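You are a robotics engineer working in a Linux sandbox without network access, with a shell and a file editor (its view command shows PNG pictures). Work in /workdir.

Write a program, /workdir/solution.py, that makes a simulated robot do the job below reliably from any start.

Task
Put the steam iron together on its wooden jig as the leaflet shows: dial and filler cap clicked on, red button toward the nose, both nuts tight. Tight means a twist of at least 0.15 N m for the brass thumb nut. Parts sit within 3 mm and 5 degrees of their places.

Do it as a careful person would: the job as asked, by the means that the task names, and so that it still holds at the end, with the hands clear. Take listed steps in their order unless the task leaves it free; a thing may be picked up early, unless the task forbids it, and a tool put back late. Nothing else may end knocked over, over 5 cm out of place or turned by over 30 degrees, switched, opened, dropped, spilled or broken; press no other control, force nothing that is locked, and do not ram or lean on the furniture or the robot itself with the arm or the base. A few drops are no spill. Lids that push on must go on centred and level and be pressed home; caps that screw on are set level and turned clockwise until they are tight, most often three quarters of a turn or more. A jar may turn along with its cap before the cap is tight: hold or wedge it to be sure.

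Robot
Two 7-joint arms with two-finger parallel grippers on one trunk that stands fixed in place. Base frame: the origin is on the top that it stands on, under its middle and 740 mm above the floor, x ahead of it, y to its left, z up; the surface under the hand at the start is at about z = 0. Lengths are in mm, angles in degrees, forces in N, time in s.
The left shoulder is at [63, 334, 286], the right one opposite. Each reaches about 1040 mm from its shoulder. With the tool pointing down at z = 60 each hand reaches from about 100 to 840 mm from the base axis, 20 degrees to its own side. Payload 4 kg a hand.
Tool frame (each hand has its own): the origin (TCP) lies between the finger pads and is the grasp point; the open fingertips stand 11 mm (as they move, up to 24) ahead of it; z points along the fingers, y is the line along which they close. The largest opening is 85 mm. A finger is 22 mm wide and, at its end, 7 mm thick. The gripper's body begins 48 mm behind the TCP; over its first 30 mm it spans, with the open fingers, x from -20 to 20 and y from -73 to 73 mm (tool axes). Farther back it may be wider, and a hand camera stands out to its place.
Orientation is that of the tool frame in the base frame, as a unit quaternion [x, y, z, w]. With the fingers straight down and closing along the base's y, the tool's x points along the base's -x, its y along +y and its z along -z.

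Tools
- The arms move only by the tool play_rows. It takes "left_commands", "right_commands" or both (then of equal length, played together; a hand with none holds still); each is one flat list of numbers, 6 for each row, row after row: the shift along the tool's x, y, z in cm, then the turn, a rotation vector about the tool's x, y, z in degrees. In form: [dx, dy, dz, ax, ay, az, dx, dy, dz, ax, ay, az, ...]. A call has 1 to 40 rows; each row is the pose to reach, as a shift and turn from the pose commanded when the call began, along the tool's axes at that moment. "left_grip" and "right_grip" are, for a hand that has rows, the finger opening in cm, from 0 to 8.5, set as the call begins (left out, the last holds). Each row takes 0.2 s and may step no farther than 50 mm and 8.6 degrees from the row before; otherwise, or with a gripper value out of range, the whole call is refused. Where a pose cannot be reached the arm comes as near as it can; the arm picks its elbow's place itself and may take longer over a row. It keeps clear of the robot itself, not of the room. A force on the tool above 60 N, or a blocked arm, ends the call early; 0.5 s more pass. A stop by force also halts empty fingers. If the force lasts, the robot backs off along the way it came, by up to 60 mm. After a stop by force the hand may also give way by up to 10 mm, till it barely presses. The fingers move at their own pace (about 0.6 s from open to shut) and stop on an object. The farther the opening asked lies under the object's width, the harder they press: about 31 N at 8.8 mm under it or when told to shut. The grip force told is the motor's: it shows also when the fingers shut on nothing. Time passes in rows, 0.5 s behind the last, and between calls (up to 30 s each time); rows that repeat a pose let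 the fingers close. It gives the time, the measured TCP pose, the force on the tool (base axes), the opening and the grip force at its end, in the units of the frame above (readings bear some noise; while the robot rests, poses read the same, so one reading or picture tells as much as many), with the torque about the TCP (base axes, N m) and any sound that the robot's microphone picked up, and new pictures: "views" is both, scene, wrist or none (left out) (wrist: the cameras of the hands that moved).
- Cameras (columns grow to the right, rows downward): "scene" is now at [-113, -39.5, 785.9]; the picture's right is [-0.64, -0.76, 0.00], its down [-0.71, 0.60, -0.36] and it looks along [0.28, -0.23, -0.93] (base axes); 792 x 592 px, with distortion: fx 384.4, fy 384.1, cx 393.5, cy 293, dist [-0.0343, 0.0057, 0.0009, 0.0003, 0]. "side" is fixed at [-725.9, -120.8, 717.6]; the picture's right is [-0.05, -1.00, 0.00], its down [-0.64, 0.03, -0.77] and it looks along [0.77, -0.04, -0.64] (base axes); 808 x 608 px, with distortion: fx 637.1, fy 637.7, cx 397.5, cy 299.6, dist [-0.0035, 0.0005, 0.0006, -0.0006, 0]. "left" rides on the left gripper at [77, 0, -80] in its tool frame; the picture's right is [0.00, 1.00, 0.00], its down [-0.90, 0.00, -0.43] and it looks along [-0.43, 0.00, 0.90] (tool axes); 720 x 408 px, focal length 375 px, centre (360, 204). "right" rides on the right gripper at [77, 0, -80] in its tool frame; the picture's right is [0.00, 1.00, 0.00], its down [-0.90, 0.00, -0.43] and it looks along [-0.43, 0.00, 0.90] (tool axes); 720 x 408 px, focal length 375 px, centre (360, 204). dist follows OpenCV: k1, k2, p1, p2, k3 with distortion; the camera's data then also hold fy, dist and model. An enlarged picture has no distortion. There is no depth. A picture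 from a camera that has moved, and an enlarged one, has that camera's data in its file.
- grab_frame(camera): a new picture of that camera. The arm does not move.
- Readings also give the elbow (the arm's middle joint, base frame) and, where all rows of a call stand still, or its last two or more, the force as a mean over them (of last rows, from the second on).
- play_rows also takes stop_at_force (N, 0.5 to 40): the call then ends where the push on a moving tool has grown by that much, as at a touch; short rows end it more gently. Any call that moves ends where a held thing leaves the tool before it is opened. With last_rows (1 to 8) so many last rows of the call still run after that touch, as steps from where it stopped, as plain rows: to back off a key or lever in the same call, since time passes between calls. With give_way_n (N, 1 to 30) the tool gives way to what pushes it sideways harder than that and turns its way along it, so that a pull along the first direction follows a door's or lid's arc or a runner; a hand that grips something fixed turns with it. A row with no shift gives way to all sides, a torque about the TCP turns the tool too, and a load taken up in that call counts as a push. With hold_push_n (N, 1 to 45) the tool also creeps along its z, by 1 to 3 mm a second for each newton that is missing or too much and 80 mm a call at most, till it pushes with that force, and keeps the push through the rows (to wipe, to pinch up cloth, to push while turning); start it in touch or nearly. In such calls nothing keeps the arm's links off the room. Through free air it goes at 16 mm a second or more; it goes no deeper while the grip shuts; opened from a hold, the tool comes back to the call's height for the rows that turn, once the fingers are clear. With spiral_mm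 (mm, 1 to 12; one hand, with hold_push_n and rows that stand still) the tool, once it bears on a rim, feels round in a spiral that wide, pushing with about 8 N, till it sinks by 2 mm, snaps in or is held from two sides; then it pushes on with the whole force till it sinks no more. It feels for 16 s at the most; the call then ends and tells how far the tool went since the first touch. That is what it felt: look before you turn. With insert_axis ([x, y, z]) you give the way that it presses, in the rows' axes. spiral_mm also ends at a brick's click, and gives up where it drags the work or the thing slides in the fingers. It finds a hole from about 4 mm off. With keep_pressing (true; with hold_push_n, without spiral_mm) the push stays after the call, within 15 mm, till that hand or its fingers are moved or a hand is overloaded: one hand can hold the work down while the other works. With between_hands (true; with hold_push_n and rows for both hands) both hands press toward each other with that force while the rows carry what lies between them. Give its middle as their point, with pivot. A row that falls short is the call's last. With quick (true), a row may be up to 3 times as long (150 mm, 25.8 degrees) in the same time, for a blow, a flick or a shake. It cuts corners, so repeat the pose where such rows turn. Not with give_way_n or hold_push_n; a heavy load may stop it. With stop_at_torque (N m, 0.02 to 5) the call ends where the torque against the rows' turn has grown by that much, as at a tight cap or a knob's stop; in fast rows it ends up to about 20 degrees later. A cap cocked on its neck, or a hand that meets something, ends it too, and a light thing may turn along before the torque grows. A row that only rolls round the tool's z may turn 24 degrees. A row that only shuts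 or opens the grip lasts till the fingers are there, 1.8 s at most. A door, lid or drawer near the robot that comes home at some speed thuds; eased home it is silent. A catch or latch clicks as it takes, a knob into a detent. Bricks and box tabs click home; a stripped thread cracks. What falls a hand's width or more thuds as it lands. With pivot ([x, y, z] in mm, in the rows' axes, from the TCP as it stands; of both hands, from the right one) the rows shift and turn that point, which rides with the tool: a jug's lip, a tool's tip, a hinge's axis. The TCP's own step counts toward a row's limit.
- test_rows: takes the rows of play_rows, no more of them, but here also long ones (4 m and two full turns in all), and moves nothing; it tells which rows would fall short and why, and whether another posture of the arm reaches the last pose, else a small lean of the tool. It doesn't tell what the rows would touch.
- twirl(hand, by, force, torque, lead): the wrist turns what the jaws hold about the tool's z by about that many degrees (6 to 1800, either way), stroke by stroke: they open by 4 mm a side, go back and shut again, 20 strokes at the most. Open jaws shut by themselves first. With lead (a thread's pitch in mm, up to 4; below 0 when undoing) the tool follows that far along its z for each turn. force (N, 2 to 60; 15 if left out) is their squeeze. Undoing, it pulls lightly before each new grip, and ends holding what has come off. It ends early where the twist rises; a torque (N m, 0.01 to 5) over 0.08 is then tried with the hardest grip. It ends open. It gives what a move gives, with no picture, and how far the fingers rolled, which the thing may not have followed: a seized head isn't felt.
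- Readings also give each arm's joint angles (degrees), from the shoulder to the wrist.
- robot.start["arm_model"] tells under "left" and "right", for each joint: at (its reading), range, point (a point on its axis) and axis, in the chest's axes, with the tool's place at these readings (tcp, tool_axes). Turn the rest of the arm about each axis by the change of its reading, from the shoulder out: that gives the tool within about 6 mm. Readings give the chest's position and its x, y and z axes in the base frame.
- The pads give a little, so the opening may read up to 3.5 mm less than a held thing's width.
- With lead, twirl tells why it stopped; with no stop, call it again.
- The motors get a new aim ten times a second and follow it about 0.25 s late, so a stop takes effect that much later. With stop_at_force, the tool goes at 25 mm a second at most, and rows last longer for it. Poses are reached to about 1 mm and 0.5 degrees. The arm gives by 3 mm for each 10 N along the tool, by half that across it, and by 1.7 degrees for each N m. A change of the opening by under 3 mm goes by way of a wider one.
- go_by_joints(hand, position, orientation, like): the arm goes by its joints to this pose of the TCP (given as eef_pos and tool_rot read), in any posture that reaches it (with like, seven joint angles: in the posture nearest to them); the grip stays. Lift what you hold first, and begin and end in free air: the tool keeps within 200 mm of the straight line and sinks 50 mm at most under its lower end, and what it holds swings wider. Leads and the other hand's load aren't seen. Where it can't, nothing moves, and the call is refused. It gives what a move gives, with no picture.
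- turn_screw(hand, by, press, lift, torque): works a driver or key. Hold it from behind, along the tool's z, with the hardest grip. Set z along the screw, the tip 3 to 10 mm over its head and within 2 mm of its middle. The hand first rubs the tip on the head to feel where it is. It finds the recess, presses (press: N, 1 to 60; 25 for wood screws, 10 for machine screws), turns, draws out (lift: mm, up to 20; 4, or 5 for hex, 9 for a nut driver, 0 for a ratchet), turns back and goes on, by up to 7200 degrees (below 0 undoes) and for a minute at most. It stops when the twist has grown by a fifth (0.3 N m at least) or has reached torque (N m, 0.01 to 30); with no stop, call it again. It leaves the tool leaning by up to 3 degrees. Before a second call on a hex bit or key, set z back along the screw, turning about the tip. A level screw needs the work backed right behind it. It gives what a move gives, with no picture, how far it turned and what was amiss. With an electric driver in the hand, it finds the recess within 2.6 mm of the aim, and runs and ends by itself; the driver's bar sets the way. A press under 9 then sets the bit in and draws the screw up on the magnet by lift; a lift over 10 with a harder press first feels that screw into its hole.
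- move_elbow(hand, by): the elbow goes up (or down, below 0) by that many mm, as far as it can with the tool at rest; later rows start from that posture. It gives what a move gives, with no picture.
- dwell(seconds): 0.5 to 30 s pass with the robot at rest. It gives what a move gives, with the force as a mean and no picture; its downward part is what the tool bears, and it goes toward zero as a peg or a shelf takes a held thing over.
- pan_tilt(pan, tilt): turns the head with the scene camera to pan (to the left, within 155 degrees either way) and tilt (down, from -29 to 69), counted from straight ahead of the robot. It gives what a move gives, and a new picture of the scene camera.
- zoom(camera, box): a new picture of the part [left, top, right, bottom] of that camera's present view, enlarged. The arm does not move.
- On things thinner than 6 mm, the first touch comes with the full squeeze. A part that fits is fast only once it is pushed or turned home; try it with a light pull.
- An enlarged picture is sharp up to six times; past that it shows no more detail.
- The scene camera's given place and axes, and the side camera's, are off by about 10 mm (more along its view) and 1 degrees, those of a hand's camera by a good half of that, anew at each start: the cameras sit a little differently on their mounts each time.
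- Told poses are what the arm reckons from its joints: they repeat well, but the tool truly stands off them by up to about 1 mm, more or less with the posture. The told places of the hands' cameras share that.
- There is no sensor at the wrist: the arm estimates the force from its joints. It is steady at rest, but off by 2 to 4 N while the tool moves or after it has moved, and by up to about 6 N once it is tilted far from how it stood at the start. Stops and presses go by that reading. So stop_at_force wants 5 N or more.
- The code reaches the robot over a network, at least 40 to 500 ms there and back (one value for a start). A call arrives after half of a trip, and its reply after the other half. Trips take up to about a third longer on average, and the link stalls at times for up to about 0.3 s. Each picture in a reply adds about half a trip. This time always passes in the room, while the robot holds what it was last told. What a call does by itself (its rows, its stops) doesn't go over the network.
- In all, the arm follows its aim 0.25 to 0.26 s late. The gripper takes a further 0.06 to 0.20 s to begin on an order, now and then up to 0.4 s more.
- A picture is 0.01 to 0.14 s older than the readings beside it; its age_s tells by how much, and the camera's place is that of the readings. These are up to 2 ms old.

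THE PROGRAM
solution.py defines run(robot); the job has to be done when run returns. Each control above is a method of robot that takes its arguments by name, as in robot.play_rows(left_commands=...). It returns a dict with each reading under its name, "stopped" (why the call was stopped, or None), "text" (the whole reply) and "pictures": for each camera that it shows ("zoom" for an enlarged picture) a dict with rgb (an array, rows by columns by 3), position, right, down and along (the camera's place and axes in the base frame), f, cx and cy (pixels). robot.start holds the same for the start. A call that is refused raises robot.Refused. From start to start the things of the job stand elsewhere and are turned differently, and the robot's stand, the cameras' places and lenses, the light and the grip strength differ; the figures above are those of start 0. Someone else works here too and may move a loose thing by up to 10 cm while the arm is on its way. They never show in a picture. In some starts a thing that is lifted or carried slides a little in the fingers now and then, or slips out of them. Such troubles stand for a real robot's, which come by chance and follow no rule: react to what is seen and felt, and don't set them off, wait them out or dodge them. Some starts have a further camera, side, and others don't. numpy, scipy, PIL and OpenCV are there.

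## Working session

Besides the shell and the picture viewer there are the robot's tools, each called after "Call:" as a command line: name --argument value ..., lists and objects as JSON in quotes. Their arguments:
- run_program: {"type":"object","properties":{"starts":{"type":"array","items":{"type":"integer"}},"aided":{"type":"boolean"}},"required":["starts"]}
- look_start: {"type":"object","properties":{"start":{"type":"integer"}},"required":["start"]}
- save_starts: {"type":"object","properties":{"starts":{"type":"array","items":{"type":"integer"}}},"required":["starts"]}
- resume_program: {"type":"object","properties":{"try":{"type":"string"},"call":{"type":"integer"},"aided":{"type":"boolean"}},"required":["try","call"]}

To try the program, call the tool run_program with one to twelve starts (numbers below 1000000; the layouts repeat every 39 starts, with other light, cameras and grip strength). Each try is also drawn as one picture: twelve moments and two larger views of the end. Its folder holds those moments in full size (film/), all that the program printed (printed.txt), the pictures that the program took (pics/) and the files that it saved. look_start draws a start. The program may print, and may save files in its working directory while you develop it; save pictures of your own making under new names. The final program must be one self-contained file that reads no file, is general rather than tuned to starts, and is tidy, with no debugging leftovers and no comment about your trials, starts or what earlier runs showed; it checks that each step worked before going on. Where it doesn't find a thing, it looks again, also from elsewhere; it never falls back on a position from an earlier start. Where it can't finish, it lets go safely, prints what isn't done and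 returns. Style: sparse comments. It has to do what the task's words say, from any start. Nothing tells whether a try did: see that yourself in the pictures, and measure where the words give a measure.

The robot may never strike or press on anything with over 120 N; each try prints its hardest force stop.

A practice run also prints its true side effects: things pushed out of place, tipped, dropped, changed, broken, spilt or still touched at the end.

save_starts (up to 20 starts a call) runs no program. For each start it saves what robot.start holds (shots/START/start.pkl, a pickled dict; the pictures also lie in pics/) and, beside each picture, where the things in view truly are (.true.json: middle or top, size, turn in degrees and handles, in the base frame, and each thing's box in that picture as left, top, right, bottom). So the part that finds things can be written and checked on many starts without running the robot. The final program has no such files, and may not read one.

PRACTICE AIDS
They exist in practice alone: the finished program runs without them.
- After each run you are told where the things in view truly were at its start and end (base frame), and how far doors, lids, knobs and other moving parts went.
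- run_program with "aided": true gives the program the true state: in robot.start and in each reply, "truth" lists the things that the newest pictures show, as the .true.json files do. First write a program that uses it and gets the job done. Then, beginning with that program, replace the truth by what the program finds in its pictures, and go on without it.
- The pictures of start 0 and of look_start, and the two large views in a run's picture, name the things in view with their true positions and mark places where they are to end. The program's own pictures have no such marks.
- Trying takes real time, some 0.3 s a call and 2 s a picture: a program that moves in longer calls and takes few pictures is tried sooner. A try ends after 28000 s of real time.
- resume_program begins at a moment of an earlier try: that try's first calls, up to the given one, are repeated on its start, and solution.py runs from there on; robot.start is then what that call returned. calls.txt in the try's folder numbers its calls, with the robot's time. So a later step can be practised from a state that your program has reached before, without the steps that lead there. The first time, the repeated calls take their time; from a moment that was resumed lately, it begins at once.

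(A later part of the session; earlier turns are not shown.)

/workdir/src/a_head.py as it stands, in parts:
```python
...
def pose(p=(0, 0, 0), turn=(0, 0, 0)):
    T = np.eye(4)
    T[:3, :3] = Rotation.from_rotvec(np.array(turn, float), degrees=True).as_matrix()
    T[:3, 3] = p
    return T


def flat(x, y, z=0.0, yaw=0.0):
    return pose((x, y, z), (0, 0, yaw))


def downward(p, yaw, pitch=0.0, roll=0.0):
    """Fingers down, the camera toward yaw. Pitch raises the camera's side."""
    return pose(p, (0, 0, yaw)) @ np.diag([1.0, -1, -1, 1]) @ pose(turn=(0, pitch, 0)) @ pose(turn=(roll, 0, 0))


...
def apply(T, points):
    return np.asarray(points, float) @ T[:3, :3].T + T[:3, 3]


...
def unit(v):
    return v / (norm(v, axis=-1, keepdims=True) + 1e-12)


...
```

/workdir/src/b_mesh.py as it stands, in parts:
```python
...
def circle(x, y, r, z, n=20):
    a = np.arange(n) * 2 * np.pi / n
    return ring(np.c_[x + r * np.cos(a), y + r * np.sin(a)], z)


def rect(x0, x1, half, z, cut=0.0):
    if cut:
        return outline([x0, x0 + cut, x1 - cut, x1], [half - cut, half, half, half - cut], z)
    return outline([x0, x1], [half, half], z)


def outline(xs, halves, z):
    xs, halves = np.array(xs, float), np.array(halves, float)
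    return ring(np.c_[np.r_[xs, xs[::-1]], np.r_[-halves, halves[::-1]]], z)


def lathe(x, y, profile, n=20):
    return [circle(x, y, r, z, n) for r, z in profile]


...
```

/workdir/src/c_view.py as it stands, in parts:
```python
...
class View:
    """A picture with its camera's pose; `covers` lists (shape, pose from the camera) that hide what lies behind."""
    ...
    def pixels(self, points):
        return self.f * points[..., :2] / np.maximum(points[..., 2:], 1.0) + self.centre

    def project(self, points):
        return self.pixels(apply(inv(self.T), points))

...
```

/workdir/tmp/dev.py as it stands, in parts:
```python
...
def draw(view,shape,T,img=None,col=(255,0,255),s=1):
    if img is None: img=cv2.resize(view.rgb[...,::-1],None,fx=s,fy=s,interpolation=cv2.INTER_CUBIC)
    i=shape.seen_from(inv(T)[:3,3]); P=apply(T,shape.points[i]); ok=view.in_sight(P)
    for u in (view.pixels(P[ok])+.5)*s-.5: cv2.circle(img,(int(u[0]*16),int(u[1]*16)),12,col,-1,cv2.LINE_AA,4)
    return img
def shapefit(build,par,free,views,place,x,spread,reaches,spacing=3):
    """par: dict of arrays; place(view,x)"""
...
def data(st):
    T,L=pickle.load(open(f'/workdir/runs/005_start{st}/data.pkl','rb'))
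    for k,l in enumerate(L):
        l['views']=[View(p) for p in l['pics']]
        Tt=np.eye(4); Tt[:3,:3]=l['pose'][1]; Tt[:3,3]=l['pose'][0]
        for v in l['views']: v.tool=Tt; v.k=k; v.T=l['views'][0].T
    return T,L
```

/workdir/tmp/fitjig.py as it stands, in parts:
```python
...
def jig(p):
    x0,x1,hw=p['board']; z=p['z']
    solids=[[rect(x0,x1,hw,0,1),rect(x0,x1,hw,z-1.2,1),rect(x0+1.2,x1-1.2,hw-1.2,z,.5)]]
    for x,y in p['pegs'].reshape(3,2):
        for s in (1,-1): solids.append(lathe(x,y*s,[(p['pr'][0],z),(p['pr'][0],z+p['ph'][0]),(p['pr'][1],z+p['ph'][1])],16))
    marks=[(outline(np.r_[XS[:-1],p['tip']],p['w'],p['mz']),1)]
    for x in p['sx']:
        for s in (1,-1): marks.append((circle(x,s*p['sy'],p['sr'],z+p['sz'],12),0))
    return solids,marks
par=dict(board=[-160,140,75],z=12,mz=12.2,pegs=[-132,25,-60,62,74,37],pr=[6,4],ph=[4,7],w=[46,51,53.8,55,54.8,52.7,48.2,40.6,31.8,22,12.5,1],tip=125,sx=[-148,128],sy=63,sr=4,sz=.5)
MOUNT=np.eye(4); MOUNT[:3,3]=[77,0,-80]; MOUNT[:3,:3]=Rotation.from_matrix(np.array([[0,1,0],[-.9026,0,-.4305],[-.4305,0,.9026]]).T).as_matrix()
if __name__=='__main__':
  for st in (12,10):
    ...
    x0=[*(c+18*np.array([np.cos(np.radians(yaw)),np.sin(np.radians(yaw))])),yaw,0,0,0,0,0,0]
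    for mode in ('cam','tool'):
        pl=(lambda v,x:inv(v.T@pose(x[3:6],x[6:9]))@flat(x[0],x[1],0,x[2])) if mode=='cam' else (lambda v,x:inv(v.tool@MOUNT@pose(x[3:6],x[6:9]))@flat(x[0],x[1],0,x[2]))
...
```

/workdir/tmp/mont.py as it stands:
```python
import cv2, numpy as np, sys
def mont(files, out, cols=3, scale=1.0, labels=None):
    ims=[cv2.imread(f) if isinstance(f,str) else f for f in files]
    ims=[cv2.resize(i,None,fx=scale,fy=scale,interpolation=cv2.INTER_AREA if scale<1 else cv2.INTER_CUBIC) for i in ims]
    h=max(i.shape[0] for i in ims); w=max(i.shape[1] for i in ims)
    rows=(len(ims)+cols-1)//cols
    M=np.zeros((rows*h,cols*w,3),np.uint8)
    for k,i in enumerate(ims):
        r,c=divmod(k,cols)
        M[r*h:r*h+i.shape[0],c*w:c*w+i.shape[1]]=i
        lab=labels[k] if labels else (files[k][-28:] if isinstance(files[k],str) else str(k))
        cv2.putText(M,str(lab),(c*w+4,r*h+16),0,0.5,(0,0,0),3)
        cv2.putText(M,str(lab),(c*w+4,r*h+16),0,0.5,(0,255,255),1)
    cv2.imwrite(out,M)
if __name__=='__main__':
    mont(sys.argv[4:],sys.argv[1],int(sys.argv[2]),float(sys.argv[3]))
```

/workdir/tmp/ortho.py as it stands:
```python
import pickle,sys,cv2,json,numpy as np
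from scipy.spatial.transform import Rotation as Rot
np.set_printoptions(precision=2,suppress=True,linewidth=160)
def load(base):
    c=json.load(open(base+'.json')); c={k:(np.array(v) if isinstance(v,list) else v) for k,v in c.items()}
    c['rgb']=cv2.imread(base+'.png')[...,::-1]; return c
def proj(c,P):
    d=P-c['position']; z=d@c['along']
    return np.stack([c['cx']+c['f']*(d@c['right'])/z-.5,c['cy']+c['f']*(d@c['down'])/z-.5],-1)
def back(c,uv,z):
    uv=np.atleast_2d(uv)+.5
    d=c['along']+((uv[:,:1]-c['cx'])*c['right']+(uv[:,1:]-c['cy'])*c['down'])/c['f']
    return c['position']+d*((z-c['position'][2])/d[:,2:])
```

```bash
cd /workdir; sed -i "s/p\['mz'\]/z+.1/; s/z+p\['sz'\]/z+.5/; s/mz=12.2,//; s/,sz=.5//; s/for mode in ('cam','tool')/for mode in ('cam',)/" tmp/fitjig.py; python3 tmp/fitjig.py
cat > tmp/rect.py <<'E'
exec(open('/workdir/tmp/dev.py').read())
CAL={12:[1.59,3.89,-0.38,-0.47,0.69,0.56],10:[3.35,-0.54,5.41,0.09,-0.39,1.2]}
def planeimg(v,C,To,origin,ex,ey,w,h,s):
    g=np.stack(np.meshgrid(np.arange(w*s)/s,np.arange(h*s)/s),-1)
    P=np.array(origin)+g[...,:1]*np.array(ex)+g[...,1:]*np.array(ey)
    uv=v.pixels(apply(inv(v.T@C)@To,P)).astype(np.float32)
    return cv2.remap(v.rgb[...,::-1],uv[...,0],uv[...,1],cv2.INTER_CUBIC)
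def tri(obs,C,To):
    A=np.zeros((3,3)); b=np.zeros(3)
    for v,uv in obs:
        T=inv(To)@v.T@C; d=unit(T[:3,:3]@np.r_[(np.array(uv)-v.centre)/v.f,1]); M=np.eye(3)-np.outer(d,d); A+=M; b+=M@T[:3,3]
    return np.linalg.solve(A,b)
E
cat > tmp/fitparts.py <<'E'
exec(open('/workdir/tmp/rect.py').read())
U=np.array([0,17,37,61,90,120,147.5,173,195,215,232,250])/250
W=np.array([46,51,53.8,55,54.8,52.7,48.2,40.6,31.8,22,12.5,1])
def ol(e,w,z): return outline(e[0]+U*(e[1]-e[0]),w,z)
def plate(p):
    t=p['t']; b=p['block']; c=p['ch']
    s=[[ol(p['e0'],W*p['s0'],0),ol(p['e'],W*p['s1'],t)],[rect(b[0],b[1],b[2],t),rect(b[0],b[1],b[2],b[3]-c[0]),rect(b[0]+c[1],b[1]-c[1],b[2]-c[1],b[3])]]
    for x in p['studs']: s.append(lathe(x,0,[(p['r'],b[3]),(p['r'],p['top']-2),(p['r']-1,p['top'])],16))
    return s,[]
def shield(p):
    b=p['win']; z=p['z']
    return [[ol(p['e0'],W*p['s0'],0),ol(p['e1'],W*p['s1'],z[0]),ol(p['e2'],p['w2'],z[1])]],[(rect(b[0],b[1],b[2],z[1]),0)]
def tank(p):
    z=p['z']; n=p['neck']; s=p['spin']
    return [[ol(p['e0'],p['w']*p['s0'],0),ol(p['e1'],p['w'],z[0]),ol(p['e2'],p['w2'],z[1])],
        lathe(n[0],0,[(n[1],z[1]),(n[1],z[1]+n[2]),(n[3],z[1]+n[4])]),lathe(s[0],0,[(s[1],z[1]),(s[1],z[1]+s[2]),(s[3],z[1]+s[4])])],[(circle(x,0,p['hr'],z[1],16),1) for x in p['holes']]+[(circle(n[0],0,p['nr'],z[1]+n[4]+.1,16),1)]
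def handle(p):
    x0,x1,hw,z0,z1=p['bar']; c=p['c']; 
    s=[[rect(x0+c[2],x1-c[2],hw-c[1],z0,2),rect(x0,x1,hw,z0+c[0],c[3]),rect(x0,x1,hw,z1-c[0],c[3]),rect(x0+c[2],x1-c[2],hw-c[1],z1,2)]]
    for l in (p['rear'],p['front']): s.append([rect(l[0],l[1],l[2],0,2),rect(l[3],l[4],l[5],z0-6,2),rect(l[3]+2,l[4]-2,l[5]-2,z0,2)])
    b=p['button']
    return s,[(circle(x,0,p['hr'],z1,16),1) for x in p['holes']]+[(rect(b[0],b[1],b[2],z1+b[3]),0)]
P=dict(plate=(12,plate,dict(t=4,e0=[-125,125],e=[-125,125],s0=1,s1=1,block=[-108,50,21,22],ch=[4,2],studs=[-92,38],r=2.5,top=134)),
 shield=(10,shield,dict(win=[-108,50,22],z=[10,18],e0=[-125,125],e1=[-125,125],e2=[-121,119],s0=1,s1=1,w2=W*.93)),
 tank=(12,tank,dict(z=[23,28],e0=[-112.5,112.5],e1=[-112.5,112.5],e2=[-109,107],w=W*29.5/55,w2=W*26/55,s0=1,neck=[75,8,4,4,7],spin=[-25,4,7,2.5,9],holes=[-89,39],hr=3.3,nr=3.5)),
 handle=(10,handle,dict(bar=[-82,82,15,40,64],c=[5,4,4,4],rear=[-83,-35,19,-81,-45,18],front=[40,80,14,48,79,14],holes=[-63,66],hr=3.3,button=[28,42,7,1.5])))
if __name__=='__main__':
  for name in sys.argv[1:]:
    st,build,par=P[name]; T,L=data(st); t=[t for t in T if name in t['name']][0]; C=pose(CAL[st][:3],CAL[st][3:])
    V=[v for l in L if l['name']==name for v in l['views']]; ks=sorted({v.k for v in V})
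    pl0=lambda v,x:inv(v.T@C)@flat(x[0],x[1],0,x[2])
    x,p,S=shapefit(build,par,'all',V,pl0,[*t['centre'][:2],t['yaw']],[.3,.3,.5],[5,4,3,2,2,1.5,1.5,1,1])
    def pl(v,x):
        o=3+6*ks.index(v.k); return inv(v.T@C)@flat(x[0],x[1],0,x[2])@pose(x[o:o+3],x[o+3:o+6])
    x,p,S=shapefit(build,p,'all',V,pl,np.r_[x,np.zeros(6*len(ks))],[.1,.1,.1]+[.06,.06,.06,.03,.03,.03]*len(ks),[1,.8,.6])
    print(name,t['centre'],t['yaw'],x[:3]); print({k:np.round(v,2).tolist() for k,v in p.items()})
    sel=[v for v in V if v.f>500]; sel=sel[::max(1,len(sel)//6)][:6] if name!='plate' else [sel[i] for i in (0,1,6,7,10,23)]
    mont([draw(v,S,pl(v,x)) for v in sel],f'/workdir/tmp/f_{name}.png',2,1)
E
time python3 tmp/fitparts.py plate shield tank handle
```

```text
((500.67498779296875, -35.42676544189453), (250.43165588378906, 113.64590454101562), 0.20332440733909607)
rms 0.26 inl 0.87 4946
12 cam [510.48 -40.16  -0.23   1.6    4.28  -0.26  -0.41   0.68   0.61]
rms 0.208 inl 0.91 4891
12 cam [510.42 -40.13  -0.22   1.59   4.06  -0.17  -0.44   0.69   0.61]
{'board': [-160.19, 140.14, 74.92], 'z': 11.71, 'pegs': [-132.22, 25.09, -60.23, 62.44, 75.46, 37.42], 'pr': [5.89, 4.58], 'ph': [3.31, 6.64], 'w': [45.92, 50.93, 53.78, 55.01, 55.01, 52.99, 48.32, 40.8, 31.91, 22.27, 12.72, 1.1], 'tip': 125.13, 'sx': [-147.87, 128.01], 'sy': 63.01, 'sr': 3.96}
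    [ 0.18 -0.05  0.14 -0.32  0.08  0.02] 0.96 636
    [-0.25  0.08 -0.42 -0.23  0.01  0.02] 0.93 744
    [-0.05 -0.01  0.25 -0.37 -0.06  0.  ] 0.95 744
    [-0.13  0.06  0.12 -0.21 -0.14 -0.01] 0.83 744
    [-0.04 -0.03  0.19 -0.1  -0.19  0.  ] 0.96 522
    [-0.14  0.04 -0.11 -0.04 -0.03  0.01] 0.91 744
    [-0.    0.06 -0.17  0.06 -0.02 -0.01] 0.83 743
((305.79473876953125, 244.1812744140625), (253.7852783203125, 119.82762908935547), 89.80684661865234)
rms 0.325 inl 0.85 3429
10 cam [309.59 240.33 -90.81   3.36  -0.05   4.95   0.17  -0.39   1.17]
rms 0.293 inl 0.89 3427
10 cam [309.55 240.26 -90.85   3.42  -0.41   4.92   0.11  -0.4    1.21]
{'board': [-160.13, 139.98, 74.77], 'z': 12.18, 'pegs': [-132.19, 25.04, -60.16, 62.24, 75.12, 37.25], 'pr': [5.8, 4.14], 'ph': [3.72, 6.04], 'w': [45.87, 50.81, 53.69, 54.89, 54.86, 52.86, 48.19, 40.6, 31.75, 21.99, 12.39, 1.01], 'tip': 124.71, 'sx': [-148.72, 126.9], 'sy': 63.02, 'sr': 3.36}
    [ 0.05 -0.25 -0.16 -0.05  0.1  -0.02] 0.85 758
    [-0.05  0.19  0.21 -0.45  0.01  0.01] 0.93 662
    [ 0.19 -0.33  0.08  0.09 -0.02 -0.06] 0.81 755
    [-0.1  -0.24  0.22 -0.02 -0.01 -0.05] 0.95 627
    [-0.07  0.35 -0.17 -0.31 -0.04 -0.04] 0.95 638
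rms 0.359 inl 0.86 13759
rms 0.294 inl 0.89 13695
plate [207.0, -86.0, 67.0] 6.0 [207.08 -86.64   6.34]
{'t': 5.72, 'e0': [-125.38, 122.48], 'e': [-125.48, 125.72], 's0': 0.98, 's1': 1.01, 'block': [-104.1, 50.19, 18.7, 21.73], 'ch': [10.83, 0.62], 'studs': [-90.47, 35.05], 'r': 2.45, 'top': 133.96}
rms 0.438 inl 0.87 9367
rms 0.252 inl 0.94 9487
shield [262.0, -150.0, 9.0] -129.0 [ 261.91 -149.99 -129.64]
{'win': [-105.79, 50.25, 20.53], 'z': [11.42, 17.68], 'e0': [-124.85, 124.9], 'e1': [-125.23, 124.72], 'e2': [-121.88, 120.55], 's0': 1.01, 's1': 1.0, 'w2': [42.78, 47.41, 50.03, 51.44, 51.24, 49.37, 44.98, 37.87, 29.88, 20.6, 11.82, 1.11]}
rms 0.37 inl 0.86 6688
rms 0.228 inl 0.87 7123
tank [205.0, 70.0, 19.0] 165.0 [205.07  69.61 165.24]
{'z': [22.29, 27.4], 'e0': [-113.13, 113.35], 'e1': [-113.49, 112.94], 'e2': [-110.04, 108.56], 'w': [24.56, 27.24, 28.73, 29.53, 29.42, 28.34, 25.81, 21.7, 17.13, 11.77, 6.67, 0.44], 'w2': [21.79, 24.13, 25.49, 26.22, 26.11, 25.17, 22.96, 19.34, 15.33, 10.6, 6.16, 0.76], 's0': 1.0, 'neck': [73.24, 7.52, 4.72, 4.0, 6.98], 'spin': [-27.37, 4.03, 7.07, 2.2, 8.93], 'holes': [-89.8, 36.02], 'hr': 3.22, 'nr': 3.41}
rms 0.504 inl 0.63 6653
rms 0.378 inl 0.73 6624
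handle [322.0, 46.0, 33.0] 16.0 [322.07  46.18  15.14]
{'bar': [-79.34, 79.61, 14.82, 41.79, 65.86], 'c': [4.72, 5.18, 2.64, 4.9], 'rear': [-82.13, -39.9, 17.9, -79.05, -44.12, 19.25], 'front': [45.45, 83.5, 12.7, 46.43, 77.43, 14.49], 'holes': [-60.85, 64.13], 'hr': 3.15, 'button': [27.02, 43.15, 6.94, 0.68]}
real	0m6.814s
user	0m11.283s
sys	0m0.319s
```

```bash
cd /workdir; python3 tmp/mont.py tmp/m1.png 2 0.68 tmp/f_plate.png tmp/f_handle.png tmp/f_tank.png tmp/f_shield.png
```

```text
(no output)
```

View /workdir/tmp/m1.png

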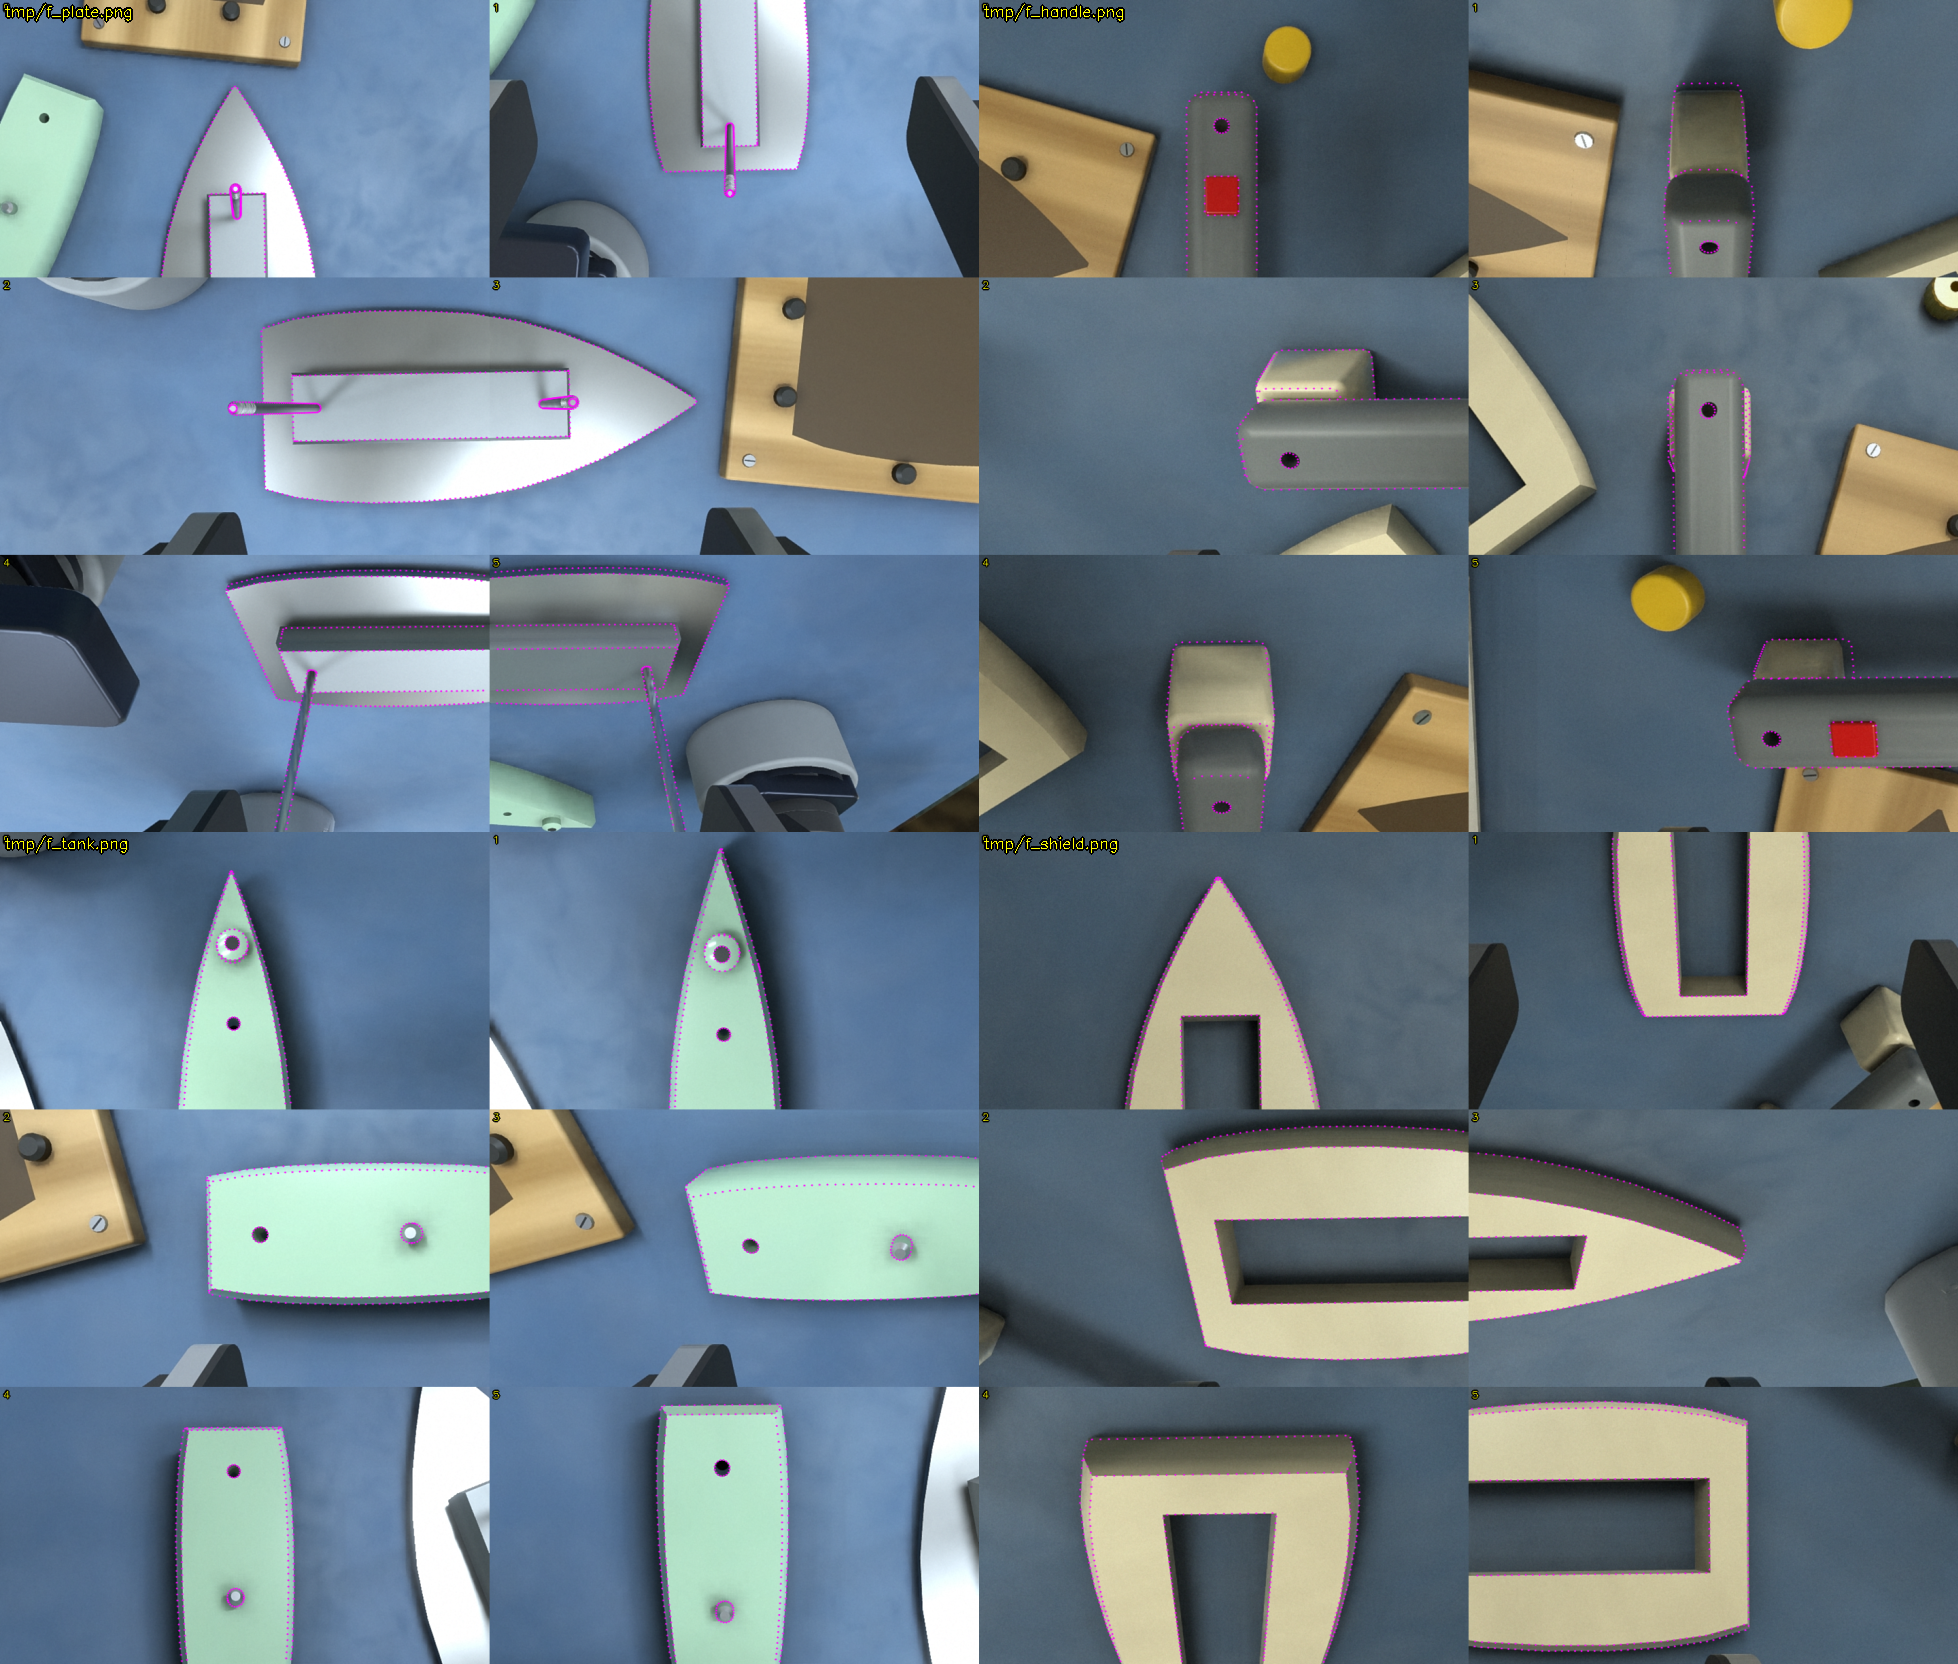

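```bash
cd /workdir; cat > tmp/fit2.py <<'E'
exec(open('/workdir/tmp/fitparts.py').read().split("if __name__")[0])
def run(name,st,build,par,free,dname=None,centre=None,sel=None,ff=0):
    T,L=data(st); t=[t for t in T if name in t['name']][-1]; C=pose(CAL[st][:3],CAL[st][3:])
    V=[v for l in L if l['name']==name for v in l['views']]; ks=sorted({v.k for v in V})
    pl0=lambda v,x:inv(v.T@C)@flat(x[0],x[1],x[3],x[2])
    x,p,S=shapefit(build,par,[],V,pl0,[*t['centre'][:2],t['yaw'],0],[1,1,1,1],[3,2,1.5,1])
    def pl(v,x):
        o=4+6*ks.index(v.k); return pl0(v,x)@pose(x[o:o+3],x[o+3:o+6])
    x,p,S=shapefit(build,p,free,V,pl,np.r_[x,np.zeros(6*len(ks))],[.1,.1,.1,.5]+[.06,.06,.06,.03,.03,.03]*len(ks),[2,1.5,1,1,.8,.6])
    print(name,t['centre'],t['yaw'],x[:4]); print({k:np.round(v,2).tolist() for k,v in p.items()})
    return V,S,pl,x,C
def plate2(p):
    p=dict(p); p['top']=134; p['e']=[-125,125]; return plate(p)
V,S,pl,x,C=run('plate',12,plate2,dict(t=5,e0=[-124,123],s0=.98,s1=1,block=[-105,50,20,22],ch=[5,2],studs=[-90,35],r=2.5),'all')
To=flat(x[0],x[1],x[3],x[2])
ims=[planeimg(v,C,To,[-130,-20,40],[1,0,0],[0,0,-1],70,50,8) for v in V if v.k in(12,18) and v.f>500][:4]
ims+=[planeimg(v,C,To,[10,20,40],[1,0,0],[0,0,-1],70,50,8) for v in V if v.k in(12,18) and v.f>500][:4]
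def tank2(p):
    p=dict(p); p['holes']=[-90,35]; return tank(p)
run('tank',12,tank2,dict(z=[23,28],e0=[-113,112],e1=[-113,112],e2=[-110,107.5],w=W*29.4/55,w2=W*26.1/55,s0=1,neck=[72,7.5,4.7,4,7],spin=[-28,4,7,2.2,9],hr=3.2,nr=3.4),'all')
def handle2(p):
    p=dict(p); p['holes']=[-62.5,62.5]; return handle(p)
V,S,pl,x,C=run('handle',10,handle2,dict(bar=[-81,78,15,42,66],c=[4.7,5,2.6,5],rear=[-83,-41,19,-80.5,-45.5,19],front=[44,80,13,45,76,14],hr=3.2,button=[25.4,41.5,7,.8]),'all')
mont([draw(v,S,pl(v,x)) for v in V if v.k in (17,20,23,26) and v.f>500],'/workdir/tmp/m2.png',3,.8)
run('cap',10,lambda p:([lathe(0,0,[(p['r'],0),(p['r'],14),(p['r']-.6,15.4),(p['r']-2,16)],32)],[]),dict(r=12),'all')
run('nut',10,lambda p:([lathe(0,0,[(p['r'],0),(p['r'],13)],32)],[(circle(0,0,p['h'],13),1)]),dict(r=11,h=2.8),'all')
run('dial',10,lambda p:([lathe(0,0,[(p['r'],0),(p['r'],13),(p['r']-2,16)],32)],[(circle(0,0,p['h'],16),-1)]),dict(r=19,h=13),'all')
mont(ims,'/workdir/tmp/m1.png',4,.8)
E
python3 tmp/fit2.py
```

```text
rms 0.43 inl 0.78 15451
rms 0.31 inl 0.88 15659
plate [207.0, -86.0, 67.0] 6.0 [207.08 -86.63   6.34  -0.12]
{'t': 6.11, 'e0': [-122.24, 122.36], 's0': 0.98, 's1': 1.01, 'block': [-105.37, 50.13, 20.05, 21.95], 'ch': [3.94, 1.96], 'studs': [-90.46, 35.05], 'r': 2.45}
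rms 0.416 inl 0.78 6719
rms 0.23 inl 0.85 6454
tank [205.0, 70.0, 19.0] 165.0 [204.37  69.79 165.24  -0.59]
{'z': [22.03, 28.25], 'e0': [-114.36, 112.18], 'e1': [-113.42, 112.39], 'e2': [-110.64, 107.99], 'w': [24.81, 27.44, 28.87, 29.65, 29.51, 28.41, 25.85, 21.73, 17.15, 11.8, 6.74, 0.37], 'w2': [21.78, 24.17, 25.5, 26.23, 26.12, 25.17, 22.92, 19.28, 15.26, 10.51, 6.1, 0.6], 's0': 0.99, 'neck': [72.46, 7.51, 4.61, 4.0, 6.88], 'spin': [-28.07, 4.04, 6.87, 2.2, 9.0], 'hr': 3.07, 'nr': 3.4}
rms 0.543 inl 0.61 6524
rms 0.386 inl 0.76 6584
handle [322.0, 46.0, 33.0] 16.0 [323.62  46.6   15.12   1.98]
{'bar': [-80.94, 78.06, 14.82, 39.91, 63.84], 'c': [4.65, 5.04, 2.56, 4.94], 'rear': [-83.24, -41.11, 18.68, -80.67, -47.05, 19.24], 'front': [43.97, 80.91, 13.45, 45.37, 75.99, 14.22], 'hr': 3.16, 'button': [25.44, 41.51, 6.95, 0.65]}
rms 0.66 inl 0.58 128
rms 0.695 inl 0.58 128
cap [445.0, 46.0, 8.0] 42.0 [445.38  46.76  42.     0.3 ]
{'r': 12.01}
rms 1.546 inl 0.34 208
rms 0.626 inl 1.0 208
nut [155.0, 130.0, 7.0] 47.0 [154.62 130.7   47.   -10.84]
{'r': 11.67, 'h': 3.1}
rms 1.003 inl 0.65 164
rms 0.5 inl 0.73 164
dial [440.0, 272.0, 8.0] -38.0 [440.64 271.75 -38.     2.34]
{'r': 18.91, 'h': 13.05}
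```

View /workdir/tmp/m2.png

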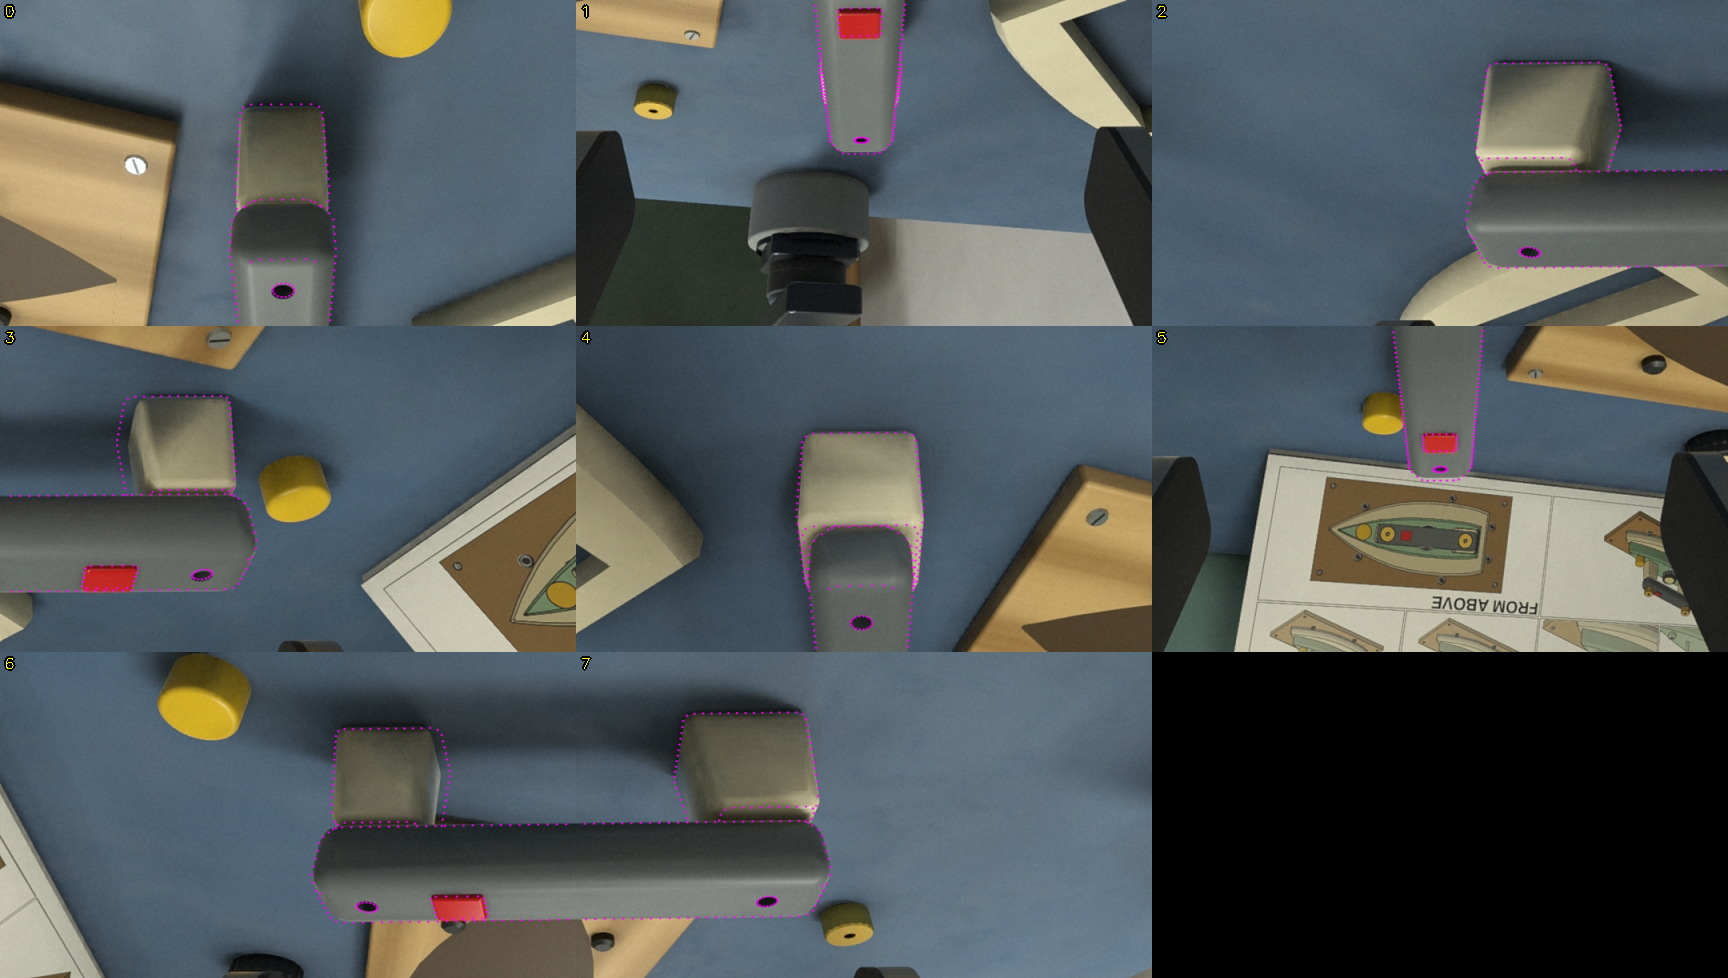

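```bash
cd /workdir; cat > tmp/hand.py <<'E'
exec(open('/workdir/tmp/dev.py').read())
from ortho import load
from scipy.optimize import least_squares
A=View(load('runs/004_start4/pics/023_zoom')); Bv=View(load('runs/004_start4/pics/027_zoom'))
TA=downward([329.6,-150.9,250.3],180); TB=downward([330.2,-149.9,250],270)
def box(x,y,z): return np.array([[a,b,c] for a in x for b in y for c in z],float)
def wire(img,v,T,P,col,sh):
    u=v.project(apply(T,P))+sh
    for i in range(8):
        for j in (1,2,4):
            if not i&j: cv2.line(img,tuple(np.int32(u[i]*16)),tuple(np.int32(u[i|j]*16)),col,1,cv2.LINE_AA,4)
MOUNT=np.eye(4); MOUNT[:3,3]=[77,0,-80]; MOUNT[:3,:3]=Rotation.from_matrix(np.array([[0,1,0],[-.9026,0,-.4305],[-.4305,0,.9026]]).T).as_matrix()
print(A.project(apply(TA,[[11,42.5,11],[11,-42.5,11],[11,42.5,-26.5],[11,-42.5,-26.5]])))
sh=np.array(eval(sys.argv[1]),float)
ims=[]
for v,T in ((A,TA),(Bv,TB)):
    img=cv2.convertScaleAbs(v.rgb[...,::-1],alpha=1.8)
    for s in (1,-1): wire(img,v,T,box([-11,11],[42.5*s,49.5*s],[-26.5,11]),(0,255,0),sh)
    wire(img,v,T@MOUNT,box([-15,15],[-15,15],[-30,0]),(255,0,255),sh)
    wire(img,v,T,box([-60,-30],[-19,19],[-125,-72]),(0,0,255),sh)
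    wire(img,v,T,box([40,68],[-46,46],[-165,-143]),(255,255,0),sh)
    for z in (-95,-140):
        u=v.project(apply(T,circle(0,0,45,z,40)))+sh; cv2.polylines(img,[np.int32(u)],True,(0,255,255))
    ims.append(img[:,150:700])
mont(ims,'tmp/m1.png',2,1.5)
E
python3 tmp/hand.py "[0,0]"
```

```text
[[337.24 595.79]
 [501.84 519.21]
 [339.8  497.9 ]
 [507.9  424.01]]
```

View /workdir/tmp/m1.png

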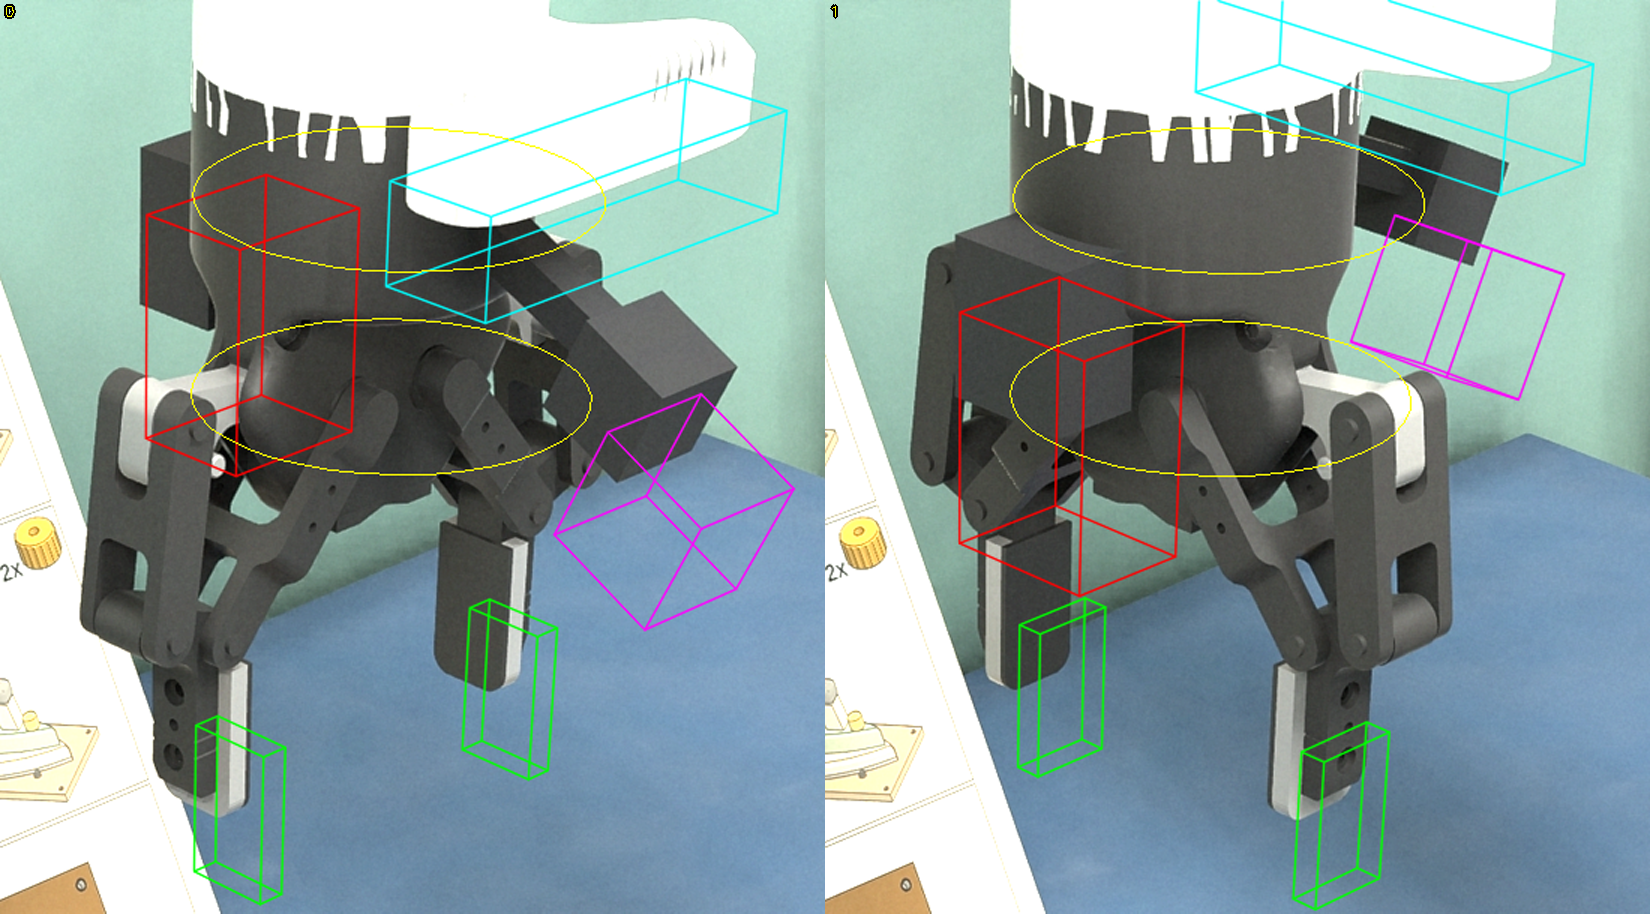

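```bash
cd /workdir; sed -i 's/box(\[-15,15\],\[-15,15\],\[-30,0\])/box([-14,14],[-14,14],[-32,-4])/; s/box(\[-60,-30\],\[-19,19\],\[-125,-72\])/box([-54,-30],[-17,17],[-122,-78])/; s/circle(0,0,45/circle(0,0,38/' tmp/hand.py; python3 tmp/hand.py "[-22,-57]"
```

```text
[[337.24 595.79]
 [501.84 519.21]
 [339.8  497.9 ]
 [507.9  424.01]]
```

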